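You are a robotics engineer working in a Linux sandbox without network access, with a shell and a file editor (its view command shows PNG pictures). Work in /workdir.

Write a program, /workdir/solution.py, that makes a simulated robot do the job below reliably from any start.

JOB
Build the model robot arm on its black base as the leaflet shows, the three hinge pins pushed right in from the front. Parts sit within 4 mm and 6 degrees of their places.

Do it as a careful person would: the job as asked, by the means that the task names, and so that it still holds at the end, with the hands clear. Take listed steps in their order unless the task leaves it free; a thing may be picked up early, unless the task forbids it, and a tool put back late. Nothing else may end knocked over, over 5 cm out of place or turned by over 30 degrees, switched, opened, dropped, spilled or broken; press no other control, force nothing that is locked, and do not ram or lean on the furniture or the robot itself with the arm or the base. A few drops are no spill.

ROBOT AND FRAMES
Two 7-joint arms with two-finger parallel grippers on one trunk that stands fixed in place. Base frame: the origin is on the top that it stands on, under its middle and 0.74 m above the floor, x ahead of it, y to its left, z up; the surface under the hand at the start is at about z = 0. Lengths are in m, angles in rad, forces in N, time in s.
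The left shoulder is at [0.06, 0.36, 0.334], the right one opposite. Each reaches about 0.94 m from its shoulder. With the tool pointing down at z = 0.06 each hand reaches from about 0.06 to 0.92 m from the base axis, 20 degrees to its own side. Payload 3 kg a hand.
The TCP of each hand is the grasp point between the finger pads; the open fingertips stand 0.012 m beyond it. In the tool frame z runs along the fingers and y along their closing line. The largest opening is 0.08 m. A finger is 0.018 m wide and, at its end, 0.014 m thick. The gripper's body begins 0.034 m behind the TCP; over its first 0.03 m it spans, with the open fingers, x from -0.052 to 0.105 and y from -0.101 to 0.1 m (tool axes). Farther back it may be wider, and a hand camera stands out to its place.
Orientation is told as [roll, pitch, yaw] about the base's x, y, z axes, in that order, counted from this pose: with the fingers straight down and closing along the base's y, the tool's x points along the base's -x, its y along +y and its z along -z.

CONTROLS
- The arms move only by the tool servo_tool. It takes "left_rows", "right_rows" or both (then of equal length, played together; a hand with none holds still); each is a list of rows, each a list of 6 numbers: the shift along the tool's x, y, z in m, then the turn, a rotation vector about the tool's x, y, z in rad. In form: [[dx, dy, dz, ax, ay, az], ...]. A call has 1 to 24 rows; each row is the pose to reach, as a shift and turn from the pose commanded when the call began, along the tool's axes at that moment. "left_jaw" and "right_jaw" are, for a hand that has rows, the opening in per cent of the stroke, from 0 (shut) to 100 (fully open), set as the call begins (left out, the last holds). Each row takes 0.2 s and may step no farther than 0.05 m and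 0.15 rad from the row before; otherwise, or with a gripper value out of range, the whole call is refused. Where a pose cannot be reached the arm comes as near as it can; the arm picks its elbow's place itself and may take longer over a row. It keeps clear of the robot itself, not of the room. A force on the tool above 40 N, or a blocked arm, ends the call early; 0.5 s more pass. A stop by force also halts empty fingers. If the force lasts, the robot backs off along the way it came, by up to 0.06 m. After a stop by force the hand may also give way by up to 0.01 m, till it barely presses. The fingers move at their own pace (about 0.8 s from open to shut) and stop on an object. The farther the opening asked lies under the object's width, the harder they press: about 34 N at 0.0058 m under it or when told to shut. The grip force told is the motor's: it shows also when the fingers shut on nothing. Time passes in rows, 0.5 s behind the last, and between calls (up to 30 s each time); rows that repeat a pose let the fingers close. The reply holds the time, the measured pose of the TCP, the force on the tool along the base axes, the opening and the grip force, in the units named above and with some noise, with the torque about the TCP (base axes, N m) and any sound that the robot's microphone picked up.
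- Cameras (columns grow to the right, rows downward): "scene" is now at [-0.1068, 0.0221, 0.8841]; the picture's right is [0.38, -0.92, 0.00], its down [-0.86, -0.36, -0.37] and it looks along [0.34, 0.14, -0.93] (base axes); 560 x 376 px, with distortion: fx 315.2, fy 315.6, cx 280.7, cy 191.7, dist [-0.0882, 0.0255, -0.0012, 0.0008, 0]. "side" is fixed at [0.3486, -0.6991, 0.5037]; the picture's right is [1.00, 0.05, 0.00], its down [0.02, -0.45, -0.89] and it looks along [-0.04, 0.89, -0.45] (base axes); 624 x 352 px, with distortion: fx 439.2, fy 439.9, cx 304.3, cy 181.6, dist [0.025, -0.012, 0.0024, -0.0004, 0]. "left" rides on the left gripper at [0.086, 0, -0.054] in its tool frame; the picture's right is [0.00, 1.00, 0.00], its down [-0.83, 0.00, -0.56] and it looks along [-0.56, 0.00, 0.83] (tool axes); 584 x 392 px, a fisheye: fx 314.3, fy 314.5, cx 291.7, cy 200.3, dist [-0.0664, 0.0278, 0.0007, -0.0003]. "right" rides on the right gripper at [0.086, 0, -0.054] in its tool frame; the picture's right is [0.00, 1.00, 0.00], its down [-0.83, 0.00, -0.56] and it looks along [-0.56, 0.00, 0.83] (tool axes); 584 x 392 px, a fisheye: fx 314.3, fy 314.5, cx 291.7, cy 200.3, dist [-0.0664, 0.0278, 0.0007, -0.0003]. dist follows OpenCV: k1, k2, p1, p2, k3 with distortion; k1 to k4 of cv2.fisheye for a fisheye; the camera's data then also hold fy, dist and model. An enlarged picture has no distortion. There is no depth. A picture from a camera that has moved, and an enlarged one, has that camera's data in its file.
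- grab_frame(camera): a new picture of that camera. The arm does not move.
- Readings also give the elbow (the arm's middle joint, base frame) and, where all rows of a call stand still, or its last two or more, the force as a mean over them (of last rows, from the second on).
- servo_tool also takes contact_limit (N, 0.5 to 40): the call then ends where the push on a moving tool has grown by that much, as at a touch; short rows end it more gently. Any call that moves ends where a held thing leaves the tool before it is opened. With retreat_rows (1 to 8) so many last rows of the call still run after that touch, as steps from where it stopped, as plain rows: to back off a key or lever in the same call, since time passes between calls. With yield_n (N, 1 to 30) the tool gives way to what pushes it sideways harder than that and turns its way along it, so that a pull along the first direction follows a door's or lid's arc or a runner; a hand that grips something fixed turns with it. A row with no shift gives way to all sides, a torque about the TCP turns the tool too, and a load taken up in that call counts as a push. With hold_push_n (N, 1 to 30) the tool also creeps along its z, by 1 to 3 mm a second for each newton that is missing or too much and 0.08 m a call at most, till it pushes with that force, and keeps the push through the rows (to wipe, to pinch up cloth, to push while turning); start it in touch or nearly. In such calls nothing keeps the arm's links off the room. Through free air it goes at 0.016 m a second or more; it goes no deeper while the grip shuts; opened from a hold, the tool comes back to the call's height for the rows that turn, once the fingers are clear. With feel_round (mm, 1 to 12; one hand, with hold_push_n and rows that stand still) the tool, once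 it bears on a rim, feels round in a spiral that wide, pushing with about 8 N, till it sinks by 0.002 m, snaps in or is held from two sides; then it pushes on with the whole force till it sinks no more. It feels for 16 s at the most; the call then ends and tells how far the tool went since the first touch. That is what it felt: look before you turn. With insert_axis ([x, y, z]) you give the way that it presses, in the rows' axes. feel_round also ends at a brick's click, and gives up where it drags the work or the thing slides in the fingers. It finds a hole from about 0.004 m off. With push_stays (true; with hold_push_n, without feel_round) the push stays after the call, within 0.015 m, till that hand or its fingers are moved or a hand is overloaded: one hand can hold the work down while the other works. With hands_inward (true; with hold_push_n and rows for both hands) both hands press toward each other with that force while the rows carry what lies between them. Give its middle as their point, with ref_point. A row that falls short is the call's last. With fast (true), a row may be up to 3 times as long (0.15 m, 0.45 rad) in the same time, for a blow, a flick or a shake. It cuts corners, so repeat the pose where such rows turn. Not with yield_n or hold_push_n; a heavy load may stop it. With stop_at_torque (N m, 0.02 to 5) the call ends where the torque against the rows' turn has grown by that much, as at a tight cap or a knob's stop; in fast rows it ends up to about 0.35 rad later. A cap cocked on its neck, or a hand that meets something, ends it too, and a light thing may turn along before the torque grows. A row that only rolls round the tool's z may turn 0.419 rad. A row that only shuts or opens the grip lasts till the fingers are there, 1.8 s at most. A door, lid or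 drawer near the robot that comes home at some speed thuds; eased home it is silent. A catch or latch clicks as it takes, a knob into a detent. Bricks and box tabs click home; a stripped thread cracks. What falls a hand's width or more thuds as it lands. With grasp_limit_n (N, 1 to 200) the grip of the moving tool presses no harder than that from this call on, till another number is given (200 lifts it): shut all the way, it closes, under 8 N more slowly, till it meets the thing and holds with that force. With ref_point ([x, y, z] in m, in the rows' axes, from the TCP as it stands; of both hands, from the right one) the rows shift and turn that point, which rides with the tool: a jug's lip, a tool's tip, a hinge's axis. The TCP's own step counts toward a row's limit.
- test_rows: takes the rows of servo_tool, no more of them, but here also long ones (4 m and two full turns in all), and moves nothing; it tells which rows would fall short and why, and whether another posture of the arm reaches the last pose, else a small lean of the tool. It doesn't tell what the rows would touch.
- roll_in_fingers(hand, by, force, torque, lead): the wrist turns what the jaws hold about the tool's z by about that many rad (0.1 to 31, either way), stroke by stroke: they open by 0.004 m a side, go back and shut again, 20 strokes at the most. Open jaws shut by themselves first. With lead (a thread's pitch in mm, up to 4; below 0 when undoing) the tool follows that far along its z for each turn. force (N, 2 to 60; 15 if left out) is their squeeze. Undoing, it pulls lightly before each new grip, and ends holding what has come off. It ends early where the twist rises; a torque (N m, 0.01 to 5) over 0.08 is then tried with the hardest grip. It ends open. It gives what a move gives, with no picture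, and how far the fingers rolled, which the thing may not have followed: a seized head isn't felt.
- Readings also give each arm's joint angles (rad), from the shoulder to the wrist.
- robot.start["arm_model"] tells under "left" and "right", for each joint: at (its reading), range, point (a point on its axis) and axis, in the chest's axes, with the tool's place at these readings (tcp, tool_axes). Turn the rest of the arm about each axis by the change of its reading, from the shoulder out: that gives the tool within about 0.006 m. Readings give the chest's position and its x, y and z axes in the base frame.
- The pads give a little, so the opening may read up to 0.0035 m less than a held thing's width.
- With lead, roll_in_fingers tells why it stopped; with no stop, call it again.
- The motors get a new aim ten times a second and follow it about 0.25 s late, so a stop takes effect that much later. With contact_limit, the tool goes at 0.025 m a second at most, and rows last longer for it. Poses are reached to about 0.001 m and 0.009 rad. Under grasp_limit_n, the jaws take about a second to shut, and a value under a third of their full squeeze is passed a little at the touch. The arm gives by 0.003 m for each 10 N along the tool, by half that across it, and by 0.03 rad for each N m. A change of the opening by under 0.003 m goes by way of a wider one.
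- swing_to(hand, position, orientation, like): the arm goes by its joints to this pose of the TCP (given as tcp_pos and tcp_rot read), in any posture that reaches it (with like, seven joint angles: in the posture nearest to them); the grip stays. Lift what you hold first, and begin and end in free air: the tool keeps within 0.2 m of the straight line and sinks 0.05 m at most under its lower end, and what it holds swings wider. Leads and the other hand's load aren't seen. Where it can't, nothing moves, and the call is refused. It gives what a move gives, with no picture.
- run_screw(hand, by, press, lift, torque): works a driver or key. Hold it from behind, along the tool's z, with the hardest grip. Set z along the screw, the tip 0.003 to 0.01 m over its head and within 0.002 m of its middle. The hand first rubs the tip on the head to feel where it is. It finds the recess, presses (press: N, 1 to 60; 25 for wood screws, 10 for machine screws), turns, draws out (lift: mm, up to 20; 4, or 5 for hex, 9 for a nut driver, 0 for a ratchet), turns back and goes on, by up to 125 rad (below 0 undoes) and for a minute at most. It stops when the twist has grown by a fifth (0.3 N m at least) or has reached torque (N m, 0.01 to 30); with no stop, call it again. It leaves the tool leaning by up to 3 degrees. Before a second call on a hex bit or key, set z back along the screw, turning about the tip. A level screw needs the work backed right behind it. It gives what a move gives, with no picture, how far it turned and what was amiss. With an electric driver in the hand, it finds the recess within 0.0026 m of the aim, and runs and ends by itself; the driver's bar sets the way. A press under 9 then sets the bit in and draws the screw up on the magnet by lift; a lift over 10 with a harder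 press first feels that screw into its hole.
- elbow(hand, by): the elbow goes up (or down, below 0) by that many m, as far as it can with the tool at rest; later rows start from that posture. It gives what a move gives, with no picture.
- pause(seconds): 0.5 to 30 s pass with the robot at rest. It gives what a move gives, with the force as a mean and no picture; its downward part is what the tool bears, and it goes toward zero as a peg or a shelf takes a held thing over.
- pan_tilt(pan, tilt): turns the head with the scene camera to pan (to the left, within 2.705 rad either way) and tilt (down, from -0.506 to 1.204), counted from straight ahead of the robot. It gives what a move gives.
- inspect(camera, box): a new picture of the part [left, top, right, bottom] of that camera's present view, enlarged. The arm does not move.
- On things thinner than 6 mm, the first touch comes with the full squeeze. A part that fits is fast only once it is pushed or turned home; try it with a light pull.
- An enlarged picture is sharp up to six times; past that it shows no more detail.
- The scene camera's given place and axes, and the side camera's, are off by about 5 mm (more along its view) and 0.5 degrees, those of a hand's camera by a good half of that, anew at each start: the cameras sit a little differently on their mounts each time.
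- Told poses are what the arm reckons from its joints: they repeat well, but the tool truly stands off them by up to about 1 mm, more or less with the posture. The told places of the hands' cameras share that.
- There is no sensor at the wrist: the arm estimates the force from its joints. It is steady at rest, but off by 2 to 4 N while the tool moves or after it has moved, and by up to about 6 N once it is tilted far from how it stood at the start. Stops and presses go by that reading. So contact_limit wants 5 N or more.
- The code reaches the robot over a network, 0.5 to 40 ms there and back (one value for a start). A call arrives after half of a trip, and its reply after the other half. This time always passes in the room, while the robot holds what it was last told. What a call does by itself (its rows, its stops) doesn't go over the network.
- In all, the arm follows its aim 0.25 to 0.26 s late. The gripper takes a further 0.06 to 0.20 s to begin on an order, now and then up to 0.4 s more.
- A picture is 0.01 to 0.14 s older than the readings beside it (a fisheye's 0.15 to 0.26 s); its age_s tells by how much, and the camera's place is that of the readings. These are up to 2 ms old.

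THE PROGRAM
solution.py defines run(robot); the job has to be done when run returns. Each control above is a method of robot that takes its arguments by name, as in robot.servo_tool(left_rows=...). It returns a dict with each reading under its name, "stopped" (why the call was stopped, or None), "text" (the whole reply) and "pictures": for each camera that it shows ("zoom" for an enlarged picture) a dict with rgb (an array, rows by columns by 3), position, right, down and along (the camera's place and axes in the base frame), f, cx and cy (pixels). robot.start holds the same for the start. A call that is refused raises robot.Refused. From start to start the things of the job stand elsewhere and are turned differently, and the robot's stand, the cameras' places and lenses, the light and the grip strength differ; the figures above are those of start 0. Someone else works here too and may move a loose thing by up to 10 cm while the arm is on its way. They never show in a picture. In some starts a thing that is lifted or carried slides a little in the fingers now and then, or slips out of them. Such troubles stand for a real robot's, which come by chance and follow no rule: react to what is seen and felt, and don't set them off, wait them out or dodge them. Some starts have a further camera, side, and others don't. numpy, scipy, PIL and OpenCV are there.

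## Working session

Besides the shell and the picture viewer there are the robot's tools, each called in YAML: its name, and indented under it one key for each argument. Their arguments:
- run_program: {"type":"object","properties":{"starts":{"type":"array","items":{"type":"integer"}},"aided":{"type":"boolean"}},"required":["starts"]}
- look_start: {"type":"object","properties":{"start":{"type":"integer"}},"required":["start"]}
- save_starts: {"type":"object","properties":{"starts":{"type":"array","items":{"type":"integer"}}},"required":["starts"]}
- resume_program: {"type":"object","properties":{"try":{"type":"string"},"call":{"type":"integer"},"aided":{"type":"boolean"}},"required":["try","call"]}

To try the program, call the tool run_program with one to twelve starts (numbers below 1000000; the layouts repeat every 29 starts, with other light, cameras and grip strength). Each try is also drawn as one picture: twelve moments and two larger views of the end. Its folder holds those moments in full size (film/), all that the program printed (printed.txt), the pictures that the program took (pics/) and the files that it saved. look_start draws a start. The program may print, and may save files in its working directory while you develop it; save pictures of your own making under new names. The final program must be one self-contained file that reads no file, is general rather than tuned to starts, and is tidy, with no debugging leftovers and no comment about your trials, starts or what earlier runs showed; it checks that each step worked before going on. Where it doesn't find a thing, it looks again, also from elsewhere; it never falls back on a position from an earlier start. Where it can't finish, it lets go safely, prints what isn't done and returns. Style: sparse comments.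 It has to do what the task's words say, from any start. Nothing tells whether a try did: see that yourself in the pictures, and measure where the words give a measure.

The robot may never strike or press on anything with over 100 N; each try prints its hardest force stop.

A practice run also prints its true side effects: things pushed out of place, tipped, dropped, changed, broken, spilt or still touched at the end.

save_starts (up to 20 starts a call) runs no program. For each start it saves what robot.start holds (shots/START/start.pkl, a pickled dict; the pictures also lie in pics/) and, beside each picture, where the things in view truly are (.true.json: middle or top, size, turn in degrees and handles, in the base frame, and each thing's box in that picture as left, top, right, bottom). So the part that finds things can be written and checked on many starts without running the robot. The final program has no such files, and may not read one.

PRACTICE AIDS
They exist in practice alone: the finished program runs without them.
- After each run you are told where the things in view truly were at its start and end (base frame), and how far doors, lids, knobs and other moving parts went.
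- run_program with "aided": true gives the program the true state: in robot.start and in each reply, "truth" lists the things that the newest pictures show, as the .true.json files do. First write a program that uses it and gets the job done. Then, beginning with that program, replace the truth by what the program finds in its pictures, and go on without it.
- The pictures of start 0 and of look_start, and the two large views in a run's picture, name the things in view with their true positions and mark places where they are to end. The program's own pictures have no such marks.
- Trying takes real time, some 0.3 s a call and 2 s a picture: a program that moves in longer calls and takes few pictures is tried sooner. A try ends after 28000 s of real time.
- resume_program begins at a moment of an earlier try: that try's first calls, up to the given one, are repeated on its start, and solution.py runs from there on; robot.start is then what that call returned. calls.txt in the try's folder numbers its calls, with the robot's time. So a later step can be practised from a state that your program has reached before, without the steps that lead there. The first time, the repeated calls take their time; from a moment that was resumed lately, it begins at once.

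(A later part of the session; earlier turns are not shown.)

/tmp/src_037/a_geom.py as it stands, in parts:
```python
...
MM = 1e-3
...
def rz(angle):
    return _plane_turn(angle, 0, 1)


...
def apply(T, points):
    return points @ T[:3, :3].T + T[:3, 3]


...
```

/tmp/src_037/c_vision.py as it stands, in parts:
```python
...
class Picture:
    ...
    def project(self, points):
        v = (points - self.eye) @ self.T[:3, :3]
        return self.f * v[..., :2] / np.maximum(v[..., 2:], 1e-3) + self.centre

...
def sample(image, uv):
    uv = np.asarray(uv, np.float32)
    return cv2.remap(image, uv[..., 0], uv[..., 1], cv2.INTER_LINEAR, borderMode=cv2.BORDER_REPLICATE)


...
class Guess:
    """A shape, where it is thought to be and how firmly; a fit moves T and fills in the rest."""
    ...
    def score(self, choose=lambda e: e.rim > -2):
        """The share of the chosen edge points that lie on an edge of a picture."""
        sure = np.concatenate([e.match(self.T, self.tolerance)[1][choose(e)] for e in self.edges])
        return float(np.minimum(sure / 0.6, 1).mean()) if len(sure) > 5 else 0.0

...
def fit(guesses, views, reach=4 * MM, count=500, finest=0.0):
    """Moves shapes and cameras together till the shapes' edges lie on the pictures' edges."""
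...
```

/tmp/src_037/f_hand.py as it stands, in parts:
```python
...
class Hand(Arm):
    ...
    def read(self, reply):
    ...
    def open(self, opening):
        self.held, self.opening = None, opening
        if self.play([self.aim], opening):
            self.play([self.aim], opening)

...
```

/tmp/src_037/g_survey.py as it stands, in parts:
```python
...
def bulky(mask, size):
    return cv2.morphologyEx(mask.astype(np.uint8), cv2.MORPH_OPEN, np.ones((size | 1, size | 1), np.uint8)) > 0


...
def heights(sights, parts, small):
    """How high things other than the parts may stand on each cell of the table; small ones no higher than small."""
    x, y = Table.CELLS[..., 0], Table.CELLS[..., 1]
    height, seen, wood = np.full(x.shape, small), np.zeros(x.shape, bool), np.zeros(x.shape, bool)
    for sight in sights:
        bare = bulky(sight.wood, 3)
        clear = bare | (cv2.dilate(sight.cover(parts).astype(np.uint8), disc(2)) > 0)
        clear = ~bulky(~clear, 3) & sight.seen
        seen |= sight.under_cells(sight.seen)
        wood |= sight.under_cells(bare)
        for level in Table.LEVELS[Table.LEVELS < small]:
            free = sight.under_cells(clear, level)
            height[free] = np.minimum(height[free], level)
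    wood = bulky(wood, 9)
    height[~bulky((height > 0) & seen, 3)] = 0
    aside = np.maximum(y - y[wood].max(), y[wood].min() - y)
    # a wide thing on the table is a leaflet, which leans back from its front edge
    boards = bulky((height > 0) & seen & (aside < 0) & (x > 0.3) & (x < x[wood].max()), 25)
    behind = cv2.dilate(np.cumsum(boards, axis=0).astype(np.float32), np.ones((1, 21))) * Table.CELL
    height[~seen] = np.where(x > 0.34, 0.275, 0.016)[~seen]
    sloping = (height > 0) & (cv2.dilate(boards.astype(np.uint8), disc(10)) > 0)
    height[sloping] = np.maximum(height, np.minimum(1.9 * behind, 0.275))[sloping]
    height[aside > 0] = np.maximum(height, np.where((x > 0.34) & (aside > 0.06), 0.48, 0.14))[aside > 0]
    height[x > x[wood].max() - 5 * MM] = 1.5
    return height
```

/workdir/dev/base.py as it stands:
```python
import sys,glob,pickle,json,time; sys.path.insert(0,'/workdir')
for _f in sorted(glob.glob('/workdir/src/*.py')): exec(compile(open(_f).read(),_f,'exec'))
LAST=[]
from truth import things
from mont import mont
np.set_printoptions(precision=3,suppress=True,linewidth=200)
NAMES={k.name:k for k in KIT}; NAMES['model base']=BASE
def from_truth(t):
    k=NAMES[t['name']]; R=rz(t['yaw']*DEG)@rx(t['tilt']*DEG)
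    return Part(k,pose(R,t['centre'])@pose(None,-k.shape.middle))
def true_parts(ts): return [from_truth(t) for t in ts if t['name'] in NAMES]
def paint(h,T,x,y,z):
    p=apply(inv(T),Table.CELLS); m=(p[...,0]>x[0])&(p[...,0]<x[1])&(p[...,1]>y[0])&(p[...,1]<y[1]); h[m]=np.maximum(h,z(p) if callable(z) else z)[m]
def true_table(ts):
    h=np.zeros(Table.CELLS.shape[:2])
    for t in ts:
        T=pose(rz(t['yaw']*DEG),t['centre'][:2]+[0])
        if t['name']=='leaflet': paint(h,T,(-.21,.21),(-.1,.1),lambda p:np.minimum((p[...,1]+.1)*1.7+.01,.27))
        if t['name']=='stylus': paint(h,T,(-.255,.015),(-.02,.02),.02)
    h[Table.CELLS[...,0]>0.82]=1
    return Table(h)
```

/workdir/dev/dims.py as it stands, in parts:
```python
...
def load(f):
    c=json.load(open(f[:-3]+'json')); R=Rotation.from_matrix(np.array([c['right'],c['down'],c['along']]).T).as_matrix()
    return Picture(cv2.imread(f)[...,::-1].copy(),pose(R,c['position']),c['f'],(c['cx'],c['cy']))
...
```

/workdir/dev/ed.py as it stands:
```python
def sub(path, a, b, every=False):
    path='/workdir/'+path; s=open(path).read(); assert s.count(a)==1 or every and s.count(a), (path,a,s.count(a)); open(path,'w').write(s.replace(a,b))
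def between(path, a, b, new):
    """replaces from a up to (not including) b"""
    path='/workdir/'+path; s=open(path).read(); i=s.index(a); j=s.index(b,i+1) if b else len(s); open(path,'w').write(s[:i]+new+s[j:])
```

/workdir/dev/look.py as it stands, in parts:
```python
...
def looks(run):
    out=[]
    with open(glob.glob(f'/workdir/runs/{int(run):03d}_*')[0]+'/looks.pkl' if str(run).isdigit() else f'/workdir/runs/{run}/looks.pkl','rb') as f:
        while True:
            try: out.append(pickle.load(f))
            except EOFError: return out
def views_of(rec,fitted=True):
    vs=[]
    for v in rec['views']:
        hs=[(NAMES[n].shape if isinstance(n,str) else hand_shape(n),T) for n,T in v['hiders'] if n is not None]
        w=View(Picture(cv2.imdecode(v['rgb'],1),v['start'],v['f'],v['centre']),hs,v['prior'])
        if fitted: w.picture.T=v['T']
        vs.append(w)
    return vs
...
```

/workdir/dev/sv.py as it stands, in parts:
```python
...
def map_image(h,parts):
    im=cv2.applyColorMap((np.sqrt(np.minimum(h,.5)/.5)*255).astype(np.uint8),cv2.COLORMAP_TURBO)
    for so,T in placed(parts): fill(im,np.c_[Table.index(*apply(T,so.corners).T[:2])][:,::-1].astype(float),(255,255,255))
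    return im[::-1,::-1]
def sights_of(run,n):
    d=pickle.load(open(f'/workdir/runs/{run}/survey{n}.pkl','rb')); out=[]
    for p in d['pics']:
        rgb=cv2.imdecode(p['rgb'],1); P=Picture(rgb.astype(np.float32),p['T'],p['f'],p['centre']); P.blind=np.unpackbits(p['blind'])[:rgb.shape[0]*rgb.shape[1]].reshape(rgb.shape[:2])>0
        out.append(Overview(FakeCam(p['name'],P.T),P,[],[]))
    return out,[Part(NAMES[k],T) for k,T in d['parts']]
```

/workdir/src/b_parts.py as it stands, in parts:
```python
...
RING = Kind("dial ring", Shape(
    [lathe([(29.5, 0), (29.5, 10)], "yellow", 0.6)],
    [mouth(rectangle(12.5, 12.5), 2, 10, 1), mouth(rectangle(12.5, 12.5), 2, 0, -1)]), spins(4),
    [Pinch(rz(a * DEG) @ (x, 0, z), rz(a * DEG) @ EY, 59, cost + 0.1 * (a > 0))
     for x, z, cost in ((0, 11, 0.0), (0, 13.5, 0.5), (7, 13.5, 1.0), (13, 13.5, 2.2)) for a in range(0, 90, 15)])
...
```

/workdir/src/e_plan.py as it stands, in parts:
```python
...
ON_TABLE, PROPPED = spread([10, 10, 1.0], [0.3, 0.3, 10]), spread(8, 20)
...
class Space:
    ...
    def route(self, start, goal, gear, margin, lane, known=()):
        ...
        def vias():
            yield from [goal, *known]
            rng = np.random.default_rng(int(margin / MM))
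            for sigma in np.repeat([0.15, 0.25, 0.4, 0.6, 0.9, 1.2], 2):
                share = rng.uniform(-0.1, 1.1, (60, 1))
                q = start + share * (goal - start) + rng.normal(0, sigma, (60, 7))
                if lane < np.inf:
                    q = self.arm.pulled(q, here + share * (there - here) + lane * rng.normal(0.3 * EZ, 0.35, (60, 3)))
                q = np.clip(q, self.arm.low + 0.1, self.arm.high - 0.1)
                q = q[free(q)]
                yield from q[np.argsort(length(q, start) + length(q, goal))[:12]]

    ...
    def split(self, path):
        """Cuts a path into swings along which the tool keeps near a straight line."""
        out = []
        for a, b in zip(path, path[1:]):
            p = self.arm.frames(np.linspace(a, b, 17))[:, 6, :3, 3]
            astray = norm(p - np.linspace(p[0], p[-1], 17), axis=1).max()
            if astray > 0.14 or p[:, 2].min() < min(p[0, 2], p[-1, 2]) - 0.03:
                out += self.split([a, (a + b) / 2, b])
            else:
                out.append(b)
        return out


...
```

View /tmp/v.png

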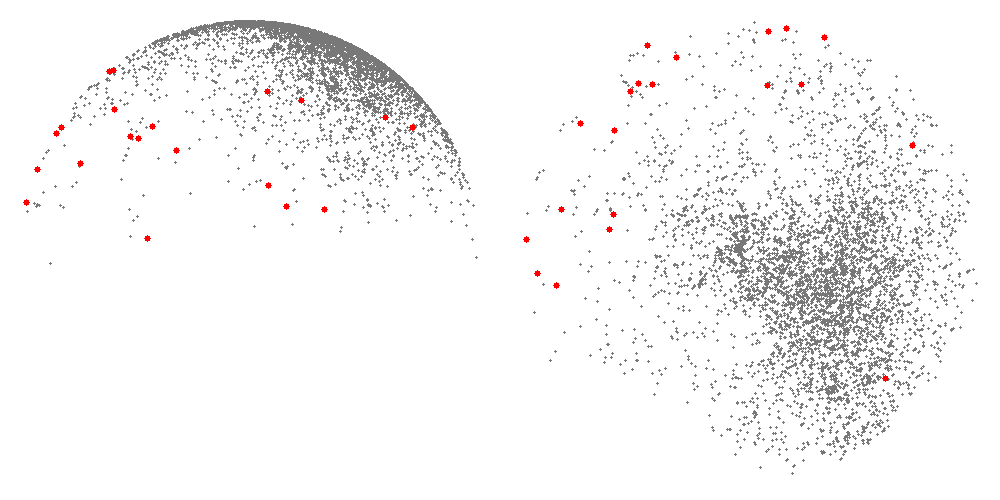

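```bash
cd /workdir; export OMP_NUM_THREADS=1 OPENBLAS_NUM_THREADS=1; python - <<'EOF'
exec(open('/workdir/dev/ed.py').read())
sub('src/e_plan.py','''                q = np.clip(q, self.arm.low + 0.1, self.arm.high - 0.1)
''','''                q = np.clip(q, self.arm.low + 0.1, self.arm.high - 0.1)
                q[:, 1] = q[:, 1].clip(-0.8, 1.1)
''')
sub('src/e_plan.py','''        """Cuts a path into swings along which the tool keeps near a straight line."""''','''        """Cuts a path into swings of moderate length along which the tool keeps near a straight line."""''')
sub('src/e_plan.py','''            if astray > 0.14 or p[:, 2].min() < min(p[0, 2], p[-1, 2]) - 0.03:''','''            if astray > 0.14 or p[:, 2].min() < min(p[0, 2], p[-1, 2]) - 0.03 or abs(b - a).max() > 2.2:''')
sub('src/g_survey.py','''    # a wide thing on the table is a leaflet, which leans back from its front edge
    boards = bulky((height > 0) & seen & (aside < 0) & (x > 0.3) & (x < x[wood].max()), 25)
''','''    # a thing that is wide, or goes on past the pictures' edge, is a leaflet, which leans back from its front edge
    things = np.where(seen, (height > 0) & (aside < 0), y < -0.6) | (y < y[wood].min() + 10 * MM)
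    boards = bulky(things & (x > 0.3) & (x < x[wood].max()), 25) & (height > 0)
''')
EOF
cat > /tmp/t33.py <<'EOF'
exec(open('/workdir/dev/sim.py').read().split("if __name__")[0])
ims=[]
for run in ('037_start52','037_start30','037_start34','037_start40','037_start44','037_start97'):
    sights,parts=sights_of(run,1); h0=pickle.load(open(f'/workdir/runs/{run}/map.pkl','rb'))[0]
    h=heights(sights,parts,.06); print(run,(abs(h-h0)>.03).sum())
    ims.append(np.hstack([map_image(v,parts)[50:200,250:500] for v in (h0,h)]))
cv2.imwrite('/tmp/v.png',np.vstack([np.hstack(ims[k:k+2]) for k in (0,2,4)]))
EOF
timeout 300 python /tmp/t33.py;  cat /tmp/dr_b.txt | cut -c1-4 | sort | uniq -c; grep FAIL /tmp/dr_b.txt
```

```text
037_start52 902
037_start30 632
037_start34 642
037_start40 466
037_start44 1164
037_start97 408
     30 ok  
```

View /tmp/v.png

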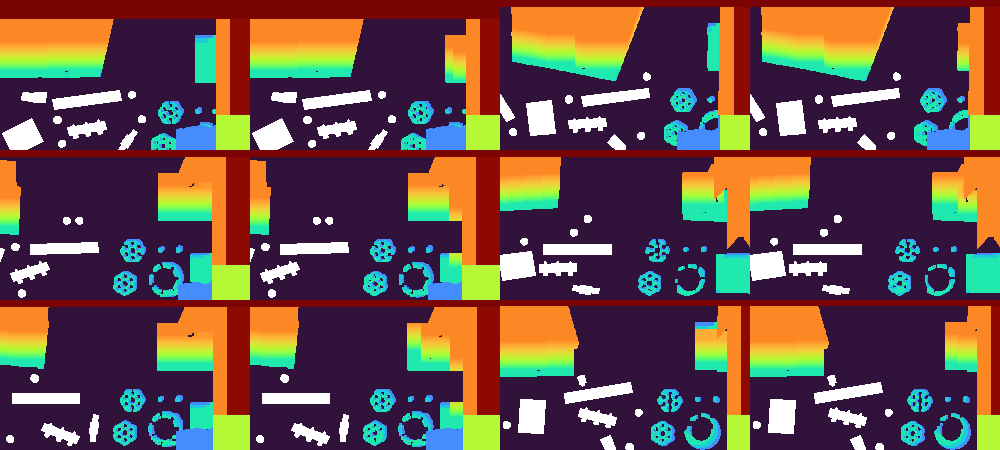

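```bash
cd /workdir; export OMP_NUM_THREADS=1 OPENBLAS_NUM_THREADS=1; python - <<'EOF'
exec(open('/workdir/dev/ed.py').read())
sub('src/g_survey.py','''    boards = bulky(things & (x > 0.3) & (x < x[wood].max()), 25) & (height > 0)
''','''    boards = bulky(~bulky(~things, 5) & (x > 0.3) & (x < x[wood].max()), 25) & (height > 0)
''')
EOF
sed -i "s/for run in (.*):/for run in ('037_start52','037_start30','037_start34','037_start40','037_start44','037_start97','035_start7','035_start8','035_start11','035_start15','035_start18','035_start19'):/; s/for k in (0,2,4)/for k in range(0,12,2)/; s/\[50:200,250:500\]/[50:210,100:500]/" /tmp/t33.py
timeout 400 python /tmp/t33.py | tr '\n' ' ';  cat /tmp/dr_b.txt | cut -c1-4 | sort | uniq -c; grep FAIL /tmp/dr_b.txt
```

```text
037_start52 902 037_start30 836 037_start34 642 037_start40 1314 037_start44 688 037_start97 408 035_start7 586 035_start8 851 035_start11 144 035_start15 976 035_start18 666 035_start19 73      31 ok  
```

View /tmp/v.png

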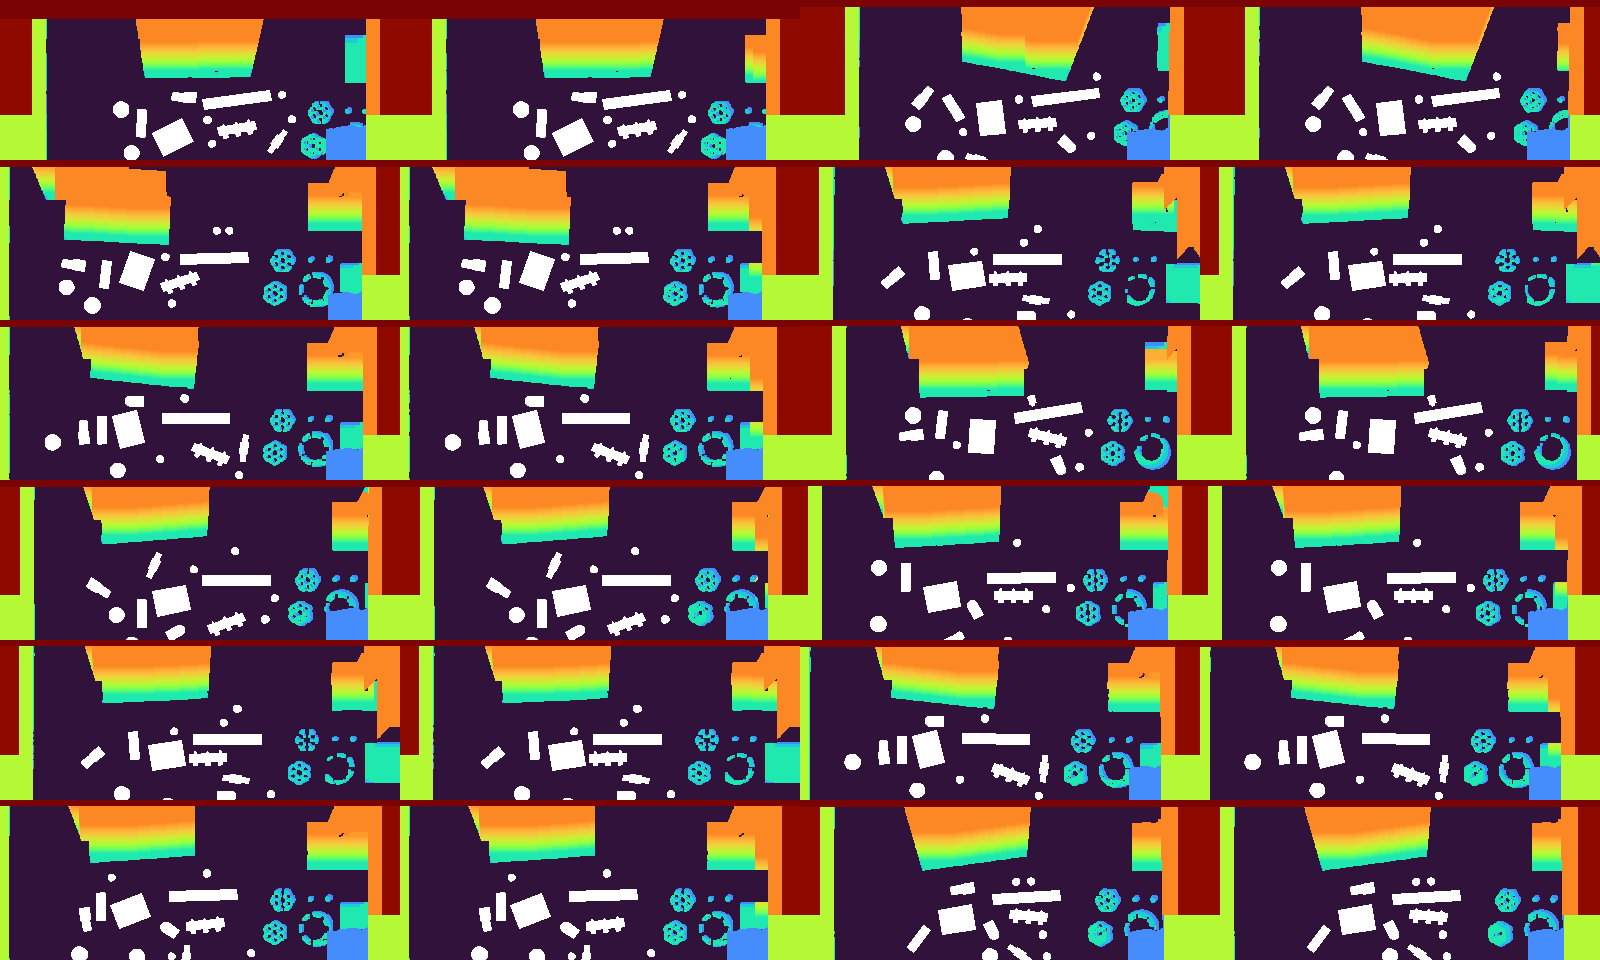

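```bash
cd /workdir; ps aux | grep drops | head -3; tail -22 /tmp/dr_b.txt | cut -c1-120
```

```text
agent     4443  0.0  0.0   7696  3236 ?        S    08:10   0:00 timeout 560 python dev/drops.py 76 200
agent     4673  0.0  0.0   4320  2652 ?        S    08:13   0:00 grep drops
ok    93 L26 stylus         st1 (0.35,0.01) [styl 2.4] fit2.2 3s
ok    94 L0  shoulder pin   st2 (0.33,0.11) [hing 2.6] [hing 1.4] fit2.4 5s
ok    95 L11 shelf motor    st0 (0.22,-0.33) fit0.9 0s
ok    96 L21 wrist housing  st2 (0.21,0.09) [wris 2.2] fit-0.2 1s
ok    97 L2  forearm        st0 (0.27,0.12) fit1.0 0s
ok    98 L8  stylus         st1 (0.39,0.05) shove80 shove80 fit2.9 23s
ok    99 L26 shelf motor    st2 (0.43,0.09) [axis 2.6] fit1.3 3s
ok   100 L20 wrist pin      st1 (0.29,-0.06) fit2.8 0s
ok   101 L7  stylus         st1 (0.43,-0.06) shove80 [styl 2.2] fit2.8 23s
ok   102 L11 lower arm      st1 (0.26,0.25) fit0.8 0s
ok   103 L13 elbow housing  st0 (0.28,0.33) fit-0.1 0s
ok   104 L18 wrist pin      st1 (0.32,0.02) shove51 [hing 2.2] fit1.0 10s
ok   105 L5  top motor      st2 (0.50,-0.14) [axis 0.5] fit1.0 5s
ok   106 L13 stylus         st1 (0.22,-0.09) shove80 shove80 [styl 4.5] fit2.0 25s
ok   107 L2  forearm        st1 (0.40,0.10) shove50 fit1.7 9s
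ok   108 L0  wrist pin      st2 (0.28,-0.05) [hing 3.1] [hing 1.6] fit0.5 3s
ok   109 L13 shelf motor    st0 (0.19,0.05) fit1.0 0s
ok   110 L14 stylus         st1 (0.34,0.09) fit2.3 0s
ok   111 L11 lower arm      st2 (0.39,0.19) fit-0.5 0s
ok   112 L4  turret         st2 (0.40,0.44) fit0.6 0s
ok   113 L7  dial ring      st0 (0.33,0.25) fit0.7 0s
ok   114 L3  wrist housing  st2 (0.21,-0.03) fit3.5 0s
```

```bash
cd /workdir; export OMP_NUM_THREADS=1 OPENBLAS_NUM_THREADS=1; (timeout 900 python dev/drops.py 200 330 > /tmp/dr_a.txt 2>&1 &); cat dev/exp_drop.py; grep -n "kept" runs/037_start30/log.txt | head -24 | awk '{print $3,$4,$5,$6}' | tr '\n' ';'; cat dev/look.py
```

```text
_rng = np.random.default_rng(int(time.time() * 1e6) % 2**32)
_CHANCE = 0.27
_pick, _back_out, _swing = Handler.pick, Hand.back_out, Hand.swing
_DROPPED = []
def _let_fall(hand):
    held, hand.doom = hand.held, None
    note("INJECT drop", held.kind.name, hand.T[:3, 3])
    _DROPPED.append(held.kind)
    hand.play([hand.aim], min(hand.width + 14 * MM, STROKE)); hand.play([hand.aim], 0.0)
    raise Mishap("dropped on purpose")
def pick(self, transfer):
    kind = transfer.part.kind
    transfer.hand.doom = kind is not BASE and kind not in _DROPPED and len(_DROPPED) < 5 and _rng.random() < _CHANCE and _rng.choice(["lift", "swing"], p=[.6, .4])
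    return _pick(self, transfer)
def back_out(self):
    _back_out(self)
    if self.held and getattr(self, "doom", None) == "lift": _let_fall(self)
def swing(self, q, halvings=3):
    if self.held and getattr(self, "doom", None) == "swing":
        f = _rng.uniform(.15, .7); _swing(self, self.q + f * (q - self.q)); _let_fall(self)
    _swing(self, q, halvings)
Handler.pick, Hand.back_out, Hand.swing = pick, back_out, swing
kept 0 calib ;kept 1 calib ;kept 2 calib ;kept 3 calib ;kept 4 calib ;kept 5 calib ;kept 6 calib ;kept 7 calib ;kept 8 pick ;kept 9 twins ;kept 10 pick ;kept 11 pick ;kept 12 pick ;kept 13 pick ;kept 14 align dial;kept 15 align dial;kept 16 align dial;kept 17 align dial;kept 18 align dial;kept 19 align dial;kept 20 align dial;21 after dial ring;22 pick  ;23 pick  ;"""python dev/look.py RUN i j k ... -> /tmp/look.png with overlays"""
exec(open('/workdir/dev/base.py').read())
def looks(run):
    out=[]
    with open(glob.glob(f'/workdir/runs/{int(run):03d}_*')[0]+'/looks.pkl' if str(run).isdigit() else f'/workdir/runs/{run}/looks.pkl','rb') as f:
        while True:
            try: out.append(pickle.load(f))
            except EOFError: return out
def views_of(rec,fitted=True):
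    vs=[]
    for v in rec['views']:
        hs=[(NAMES[n].shape if isinstance(n,str) else hand_shape(n),T) for n,T in v['hiders'] if n is not None]
        w=View(Picture(cv2.imdecode(v['rgb'],1),v['start'],v['f'],v['centre']),hs,v['prior'])
        if fitted: w.picture.T=v['T']
        vs.append(w)
    return vs
def draw(view,gs,scale=1):
    im=np.clip((view.picture.rgb/255.)**0.7*255,0,255).astype(np.uint8)
    im=cv2.resize(im,None,fx=scale,fy=scale,interpolation=cv2.INTER_CUBIC)
    for k,(s,T) in enumerate(gs):
        e=Edges(view.picture,s,T,MM,view.hiders+[g for j,g in enumerate(gs) if j!=k],700)
        for u in e.uv: 
            x,y=((u+.5)*scale-.5).round().astype(int); im[y:y+1+(scale>1),x:x+1+(scale>1)]=[(255,0,0),(0,255,0),(255,0,255),(0,255,255)][k%4]
    return im
if __name__=='__main__' and len(sys.argv)>2 and 'look.py' in sys.argv[0]:
    L=looks(sys.argv[1]); ims=[]
    for i in map(int,sys.argv[2:]):
        for v in views_of(L[i]):
            im=draw(v,[(NAMES[g[0]].shape,g[2]) for g in L[i]['guesses'] if g[0]]); cv2.putText(im,f"{i} {L[i]['tag']}",(5,15),0,.5,(255,255,0)); ims.append(im)
    H=max(i.shape[0] for i in ims);W=max(i.shape[1] for i in ims); n=3 if len(ims)!=4 else 2
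    ims=[np.pad(i,((0,H-i.shape[0]),(0,W-i.shape[1]),(0,0))) for i in ims]; ims+=[ims[0]*0]*(-len(ims)%n)
    cv2.imwrite('/tmp/look.png',np.vstack([np.hstack(ims[k:k+n]) for k in range(0,len(ims),n)])[...,::-1])
```

```bash
cd /workdir; cat src/c_vision.py
```

```text
# ---------------------------------------------------------------- pictures and edge fitting

class Picture:
    """An undistorted picture with its camera's pose; one that is only planned has no colours."""

    def __init__(self, rgb, T, f, centre):
        self.rgb, self.T, self.f, self.centre = rgb, T, f, np.asarray(centre, float)
        self.size = np.array(rgb.shape[1::-1])
        self.levels, self.blind = {}, None

    @property
    def eye(self):
        return self.T[:3, 3]

    @property
    def matrix(self):
        return np.array([[self.f, 0, self.centre[0]], [0, self.f, self.centre[1]], [0, 0, 1]]) @ self.T[:3, :3].T

    def project(self, points):
        v = (points - self.eye) @ self.T[:3, :3]
        return self.f * v[..., :2] / np.maximum(v[..., 2:], 1e-3) + self.centre

    def rays(self, pixels):
        v = (np.asarray(pixels, float) - self.centre) / self.f
        return np.concatenate([v, np.ones_like(v[..., :1])], -1) @ self.T[:3, :3].T

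    def ground(self, pixels, height=0.0):
        ray = self.rays(pixels)
        return self.eye + ray * (height - self.eye[2]) / np.minimum(ray[..., 2:], -1e-3)

    def shows(self, points, border=3):
        uv = self.project(points)
        inside = ((uv > border) & (uv < self.size - 1 - border)).all(-1)
        if self.blind is not None:
            inside[inside] = ~self.blind[tuple(uv[inside].astype(int).T[::-1])]
        return inside

    def cut(self, points, border):
        """The piece of the picture round the points."""
        uv, border = self.project(points), border / self.pixel(points.mean(0))
        (left, top), (right, bottom) = low, _ = np.clip([uv.min(0) - border, uv.max(0) + border], [(0, 0), (8, 8)],
                                                        [self.size - 8, self.size]).astype(int)
        piece = Picture(self.rgb[top:bottom, left:right], self.T, self.f, self.centre - low)
        piece.blind = self.blind[top:bottom, left:right]
        return piece

    def pixel(self, point):
        return (point - self.eye) @ self.T[:3, 2] / self.f

    def gradients(self, blur):
        if blur not in self.levels:
            smooth = cv2.GaussianBlur(self.rgb.astype(np.float32), (0, 0), blur)
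            gx, gy = (cv2.Sobel(smooth, cv2.CV_32F, a, 1 - a, scale=blur / 3.2) for a in (1, 0))
            floor = np.percentile(norm(gx[::5, ::5], axis=2), 40)
            self.levels[blur] = gx, gy, 1.0 + 1.5 * floor
        return self.levels[blur]


def sample(image, uv):
    uv = np.asarray(uv, np.float32)
    return cv2.remap(image, uv[..., 0], uv[..., 1], cv2.INTER_LINEAR, borderMode=cv2.BORDER_REPLICATE)


class Edges:
    """A shape's visible edge points in one picture, each with the picture's edges found across it."""

    def __init__(self, picture, shape, T, reach, hiders=(), count=500):
        self.picture = picture
        self.pixel = picture.pixel(apply(T, shape.middle))
        spacing = max(3 * self.pixel, shape.radius * 16 / count)
        local, tangent, outward, rim = shape.outline(apply(inv(T), picture.eye), spacing)
        points = apply(T, local)
        seen = picture.shows(points)
        for other, place in hiders:
            seen[seen] = ~other.hides(apply(inv(place), points[seen]), apply(inv(place), picture.eye))
        along = picture.project(points + MM * tangent @ T[:3, :3].T) - picture.project(points)
        seen &= norm(along, axis=1) > 0.25 * MM / self.pixel
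        self.local, self.rim, points, along = local[seen], rim[seen], points[seen], unit(along[seen])
        self.uv, self.normal = picture.project(points), along[:, ::-1] * [1, -1]
        self.side = np.sign(dot(picture.project(points + MM * outward[seen] @ T[:3, :3].T) - self.uv, self.normal))
        self.found, self.weight = np.zeros((len(points), 1)), np.ones((len(points), 1))
        if len(points) and picture.rgb.size:
            self.search(along, max(reach / self.pixel, 4.0))

    def search(self, along, reach):
        blur = 1.0 if reach < 12 else 1.6 if reach < 30 else 2.6
        gx, gy, floor = self.picture.gradients(blur)
        step = 0.8 * blur
        offsets = np.arange(-int(reach / step) - 1, int(reach / step) + 2) * step
        line = self.uv[:, None] + offsets[:, None] * self.normal[:, None]
        gx, gy = (sum(sample(g, line + k * blur * along[:, None]) for k in (-1.5, 0, 1.5)) / 3 for g in (gx, gy))
        nx, ny = self.normal.T[:, :, None, None].astype(np.float32)
        across = norm(gx * nx + gy * ny, axis=2)
        clean = np.maximum(across - 1.5 * norm(gx * ny - gy * nx, axis=2) - 0.5 * floor, 0)
        a, b, c = across[:, :-2], across[:, 1:-1], across[:, 2:]
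        strength = np.where((b > a) & (b >= c), clean[:, 1:-1], 0)
        place = offsets[1:-1] + step * 0.5 * (c - a) / np.maximum(2 * b - a - c, 1e-6)
        best = np.argsort(-strength, axis=1)[:, :5]
        strength, self.found = np.take_along_axis(strength, best, 1), np.take_along_axis(place, best, 1)
        self.weight = strength / (strength + 2 * floor) * (0.4 + 0.6 * strength / (strength.max(1, keepdims=True) + 1e-6))

    def match(self, T, sigma):
        """Offset in m from each point to its likely edge, and how sure that is."""
        now = dot(self.picture.project(apply(T, self.local)) - self.uv, self.normal)
        miss = (self.found - now[:, None]) * self.pixel
        weight = self.weight * np.exp(-0.5 * (miss / max(sigma, 1.1 * self.pixel)) ** 2)
        total = weight.sum(1)
        return (weight * miss).sum(1) / (total + 1e-9), total / (total + 0.15)

    def slopes(self, T, about):
        points = apply(T, self.local)
        R = self.picture.T[:3, :3]
        v = (points - self.picture.eye) @ R
        g = np.c_[self.normal, -dot(self.normal, v[:, :2]) / v[:, 2]] @ R.T * (self.picture.f * self.pixel / v[:, 2:])
        return np.c_[g, np.cross(points - about, g)]


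def spread(shift, angle, axes=None):
    """Information matrix of a pose known to within shift (mm) and angle (degrees) along the given axes."""
    A = np.kron(np.eye(2), np.eye(3) if axes is None else axes)
    return A @ np.diag(np.r_[np.ones(3) * shift * MM, np.ones(3) * angle * DEG] ** -2) @ A.T


FIXED = spread(0.001, 0.0001)


def lever(offset):
    """Turns a twist about one point into the same twist about a point that far away."""
    A = np.eye(6)
    A[:3, 3:] = np.cross(offset, np.eye(3))
    return A


class Guess:
    """A shape, where it is thought to be and how firmly; a fit moves T and fills in the rest."""

    def __init__(self, shape, T, prior, about=None):
        self.shape, self.T, self.start, self.prior = shape, T, T, prior
        self.about = apply(T, shape.middle) if about is None else about
        self.edges, self.info, self.tolerance = [], np.zeros((6, 6)), MM

    @property
    def seen(self):
        return sum(len(e.local) for e in self.edges)

    def score(self, choose=lambda e: e.rim > -2):
        """The share of the chosen edge points that lie on an edge of a picture."""
        sure = np.concatenate([e.match(self.T, self.tolerance)[1][choose(e)] for e in self.edges])
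        return float(np.minimum(sure / 0.6, 1).mean()) if len(sure) > 5 else 0.0

    def support(self):
        return (self.score() - 0.6) * self.seen

    def refuted(self, least=0.6):
        return self.seen > 30 and self.score() < least


class View:
    """A picture, what may hide things in it, and how firmly its camera's pose is known."""

    def __init__(self, picture, hiders=(), prior=FIXED):
        self.picture, self.hiders, self.prior = copy.copy(picture), list(hiders), prior
        self.start, self.about = picture.T, picture.eye


def trace(guesses, views, reach, count):
    for guess in guesses:
        others = [(g.shape, g.T) for g in guesses if g is not guess]
        guess.edges = [Edges(v.picture, guess.shape, guess.T, reach, v.hiders + others, count) for v in views]


def fit(guesses, views, reach=4 * MM, count=500, finest=0.0):
    """Moves shapes and cameras together till the shapes' edges lie on the pictures' edges."""
    while True:
        trace(guesses, views, reach, count)
        pixel = min(e.pixel for guess in guesses for e in guess.edges)
        for sigma in np.geomspace(reach / 2, reach / 5, 5):
            moves = np.linalg.solve(*equations(guesses, views, sigma)).reshape(-1, 6)
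            for guess, move in zip(guesses, moves):
                guess.T = twisted(guess.T, move, guess.about)
            for view, move in zip(views, moves[len(guesses):]):
                view.picture.T = twisted(view.picture.T, move, view.about)
        if reach <= max(4.5 * pixel, finest):
            break
        reach /= 2.2
    for guess in guesses:
        guess.tolerance = max(0.3 * MM, 1.1 * pixel, finest / 3)
    return guesses[0]


def refit(guesses, views, alternatives, least):
    """Fits shapes and cameras together; a shape that scores under its least is tried from its alternative starts."""

    def jointly(starts):
        fresh = [Guess(g.shape, T, g.prior, g.about) for g, T in zip(guesses, starts)]
        cameras = [View(v.picture, v.hiders, v.prior) for v in views]
        fit(fresh, cameras, 5 * MM)
        LAST[:] = fresh, cameras  # dev
        return fresh

    def alone(guess, starts):
        fixed = [View(v.picture, v.hiders + [(g.shape, g.T) for g in found if g is not guess]) for v in views]
        tries = [fit([Guess(guess.shape, T, guess.prior, guess.about)], fixed, 5 * MM, 300) for T in [guess.start, *starts]]
        best = max(tries, key=Guess.support)
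        note("    starts", [(round(g.score(), 2), g.seen) for g in tries[:1] + [best]], tries.index(best))  # dev
        return best.T if best.support() > tries[0].support() + 0.03 * tries[0].seen + 3 else guess.start

    found = jointly([guess.T for guess in guesses])
    starts = [alone(g, others) if g.refuted(bar) else g.start for g, others, bar in zip(found, alternatives, least)]
    return found if all(T is g.start for T, g in zip(starts, found)) else jointly(starts)


def equations(guesses, views, sigma):
    """The normal equations for small moves of all shapes and cameras."""
    n = len(guesses)
    info = block_diag(*[x.prior for x in guesses + views])
    pull = -info @ np.concatenate([twist_to(g.start, g.T, g.about) for g in guesses]
                                  + [twist_to(v.start, v.picture.T, v.about) for v in views])
    for i, guess in enumerate(guesses):
        guess.info = np.zeros((6, 6))
        for k, (view, e) in enumerate(zip(views, guess.edges)):
            miss, sure = e.match(guess.T, sigma)
            J = e.slopes(guess.T, guess.about)
            # neighbouring points err alike, so many of them count for little more than a few
            weight = sure * 25 / max(len(miss), 100) / max(0.15 * MM, 0.6 * e.pixel, 0.3 * sigma) ** 2
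            # one picture tells little of how far away a shape is, as its size and its edges are not known exactly
            sight = guess.about - view.about
            slack = np.c_[J[:, :3] @ sight * 0.004, e.side * max(0.15 * MM, 0.3 * e.pixel)]
            J = np.c_[J, -J @ lever(sight), miss, slack]
            H = (J * weight[:, None]).T @ J
            H = H[:13, :13] - H[:13, 13:] @ np.linalg.solve(H[13:, 13:] + np.eye(2), H[13:, :13])
            both = np.r_[6 * i:6 * i + 6, 6 * (n + k):6 * (n + k) + 6]
            guess.info += H[:6, :6]
            info[np.ix_(both, both)] += H[:12, :12]
            pull[both] += H[:12, 12]
    return info, pull
```

```bash
cd /workdir; export OMP_NUM_THREADS=1 OPENBLAS_NUM_THREADS=1; cat > /tmp/t34.py <<'EOF'
exec(open('/workdir/dev/look.py').read().split("if __name__")[0])
ims=[]
for run in ('037_start30','037_start34','037_start40'):
    L=looks(run); a=[r for r in L if r['tag']=='pick' and r['guesses'][0][0]=='dial ring'][-2:]; b=[r for r in L if r['tag']=='align dial ring'][-1:]
    ims.append(np.hstack([cv2.resize(views_of(r)[-1].picture.rgb,(440,330)) for r in a+b]))
cv2.imwrite('/tmp/v.png',np.vstack(ims)[...,::-1])
EOF
timeout 100 python /tmp/t34.py; grep -l "INJECT drop dial" runs/*/log.txt
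```

```text
(no output)
```

View /tmp/v.png

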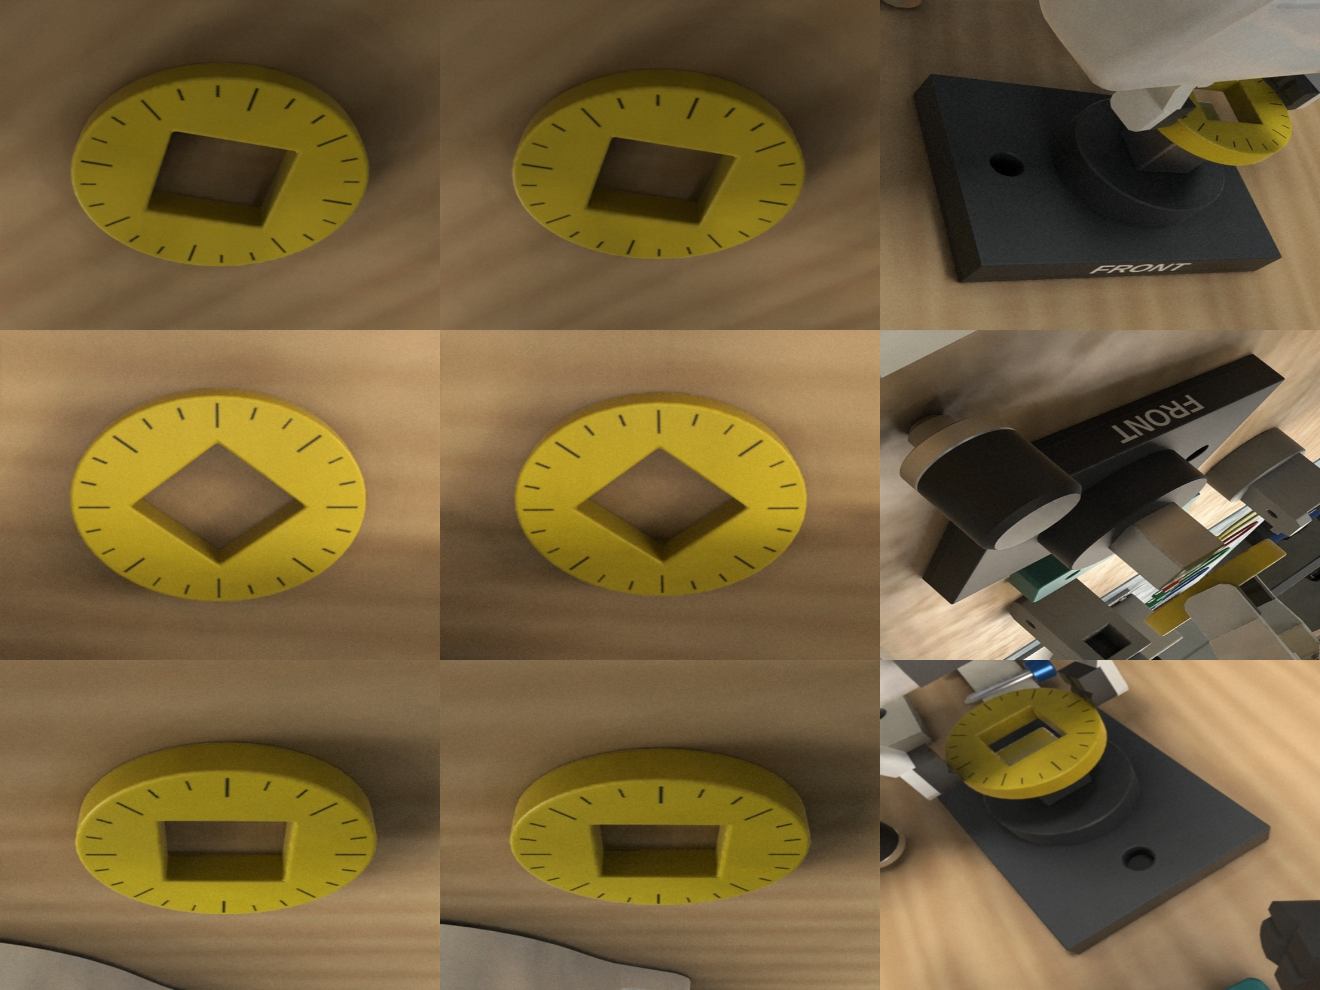

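```bash
cd /workdir; export OMP_NUM_THREADS=1 OPENBLAS_NUM_THREADS=1; cat > /tmp/t35.py <<'EOF'
exec(open('/workdir/dev/look.py').read().split("if __name__")[0])
def amp(P,T,r):
    a=np.arange(480)*np.pi/240
    pts=apply(T,(rz(a)@np.array([r,0,10]))*MM)
    g=np.log(sample(P.rgb[...,1].astype(np.float32),P.project(pts)[None])[0]+5)
    return abs(np.mean(g*np.exp(24j*a)))
out=[]
for f in sorted(glob.glob('/workdir/runs/03*/looks.pkl')):
    run=f.split('/')[-2]
    with open(f,'rb') as fh:
        for n in range(60):
            try: r=pickle.load(fh)
            except Exception: break
            if r['tag']=='pick' and r['guesses'][0][0]=='dial ring':
                v=views_of(r)[0]; T=r['guesses'][0][2]; g=fit([Guess(RING.shape,T,ON_TABLE)],[v],3*MM)
                out.append((round(amp(v.picture,T,26.3),3),round(amp(v.picture,T,20),3),round(g.score(),2),run,n))
out.sort(); print(len(out)); print(out[:14]); print(np.percentile([o[0] for o in out if o[2]>.6],[0,5,50,100]),np.percentile([o[1] for o in out if o[2]>.6],[50,95,100]))
EOF
timeout 400 python /tmp/t35.py; cat /tmp/dr_[ab].txt | cut -c1-4 | sort | uniq -c; grep FAIL /tmp/dr_[ab].txt
```

```text
67
[(np.float64(0.002), np.float64(0.001), 0.19, '037_start30', 11), (np.float64(0.006), np.float64(0.007), 0.36, '030_start14', 22), (np.float64(0.044), np.float64(0.0), 0.99, '035_start15', 20), (np.float64(0.047), np.float64(0.0), 1.0, '035_start15', 19), (np.float64(0.047), np.float64(0.001), 0.99, '037_start44', 19), (np.float64(0.05), np.float64(0.0), 1.0, '037_start44', 18), (np.float64(0.052), np.float64(0.001), 0.97, '034_start4', 11), (np.float64(0.052), np.float64(0.001), 0.98, '034_start4', 10), (np.float64(0.053), np.float64(0.001), 1.0, '034_start16', 14), (np.float64(0.056), np.float64(0.001), 0.99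, '035_start21', 11), (np.float64(0.057), np.float64(0.001), 0.99, '037_start40', 11), (np.float64(0.057), np.float64(0.001), 1.0, '034_start16', 13), (np.float64(0.059), np.float64(0.0), 0.99, '035_start21', 10), (np.float64(0.059), np.float64(0.001), 1.0, '030_start14', 19)]
[0.044 0.05  0.065 0.077] [0.001 0.002 0.002]
      2 FAIL
     62 ok  
/tmp/dr_b.txt:FAIL 118 L9  stylus         st1 (0.46,-0.04) shove26 NONE 18s
/tmp/dr_b.txt:FAIL 123 L0  forearm        st1 (0.16,-0.06) [fore 0.0] [fore -0.1] [fore -0.1] shove25 [fore -0.2] [fore -0.1] [fore -0.1] shove25 27s
```

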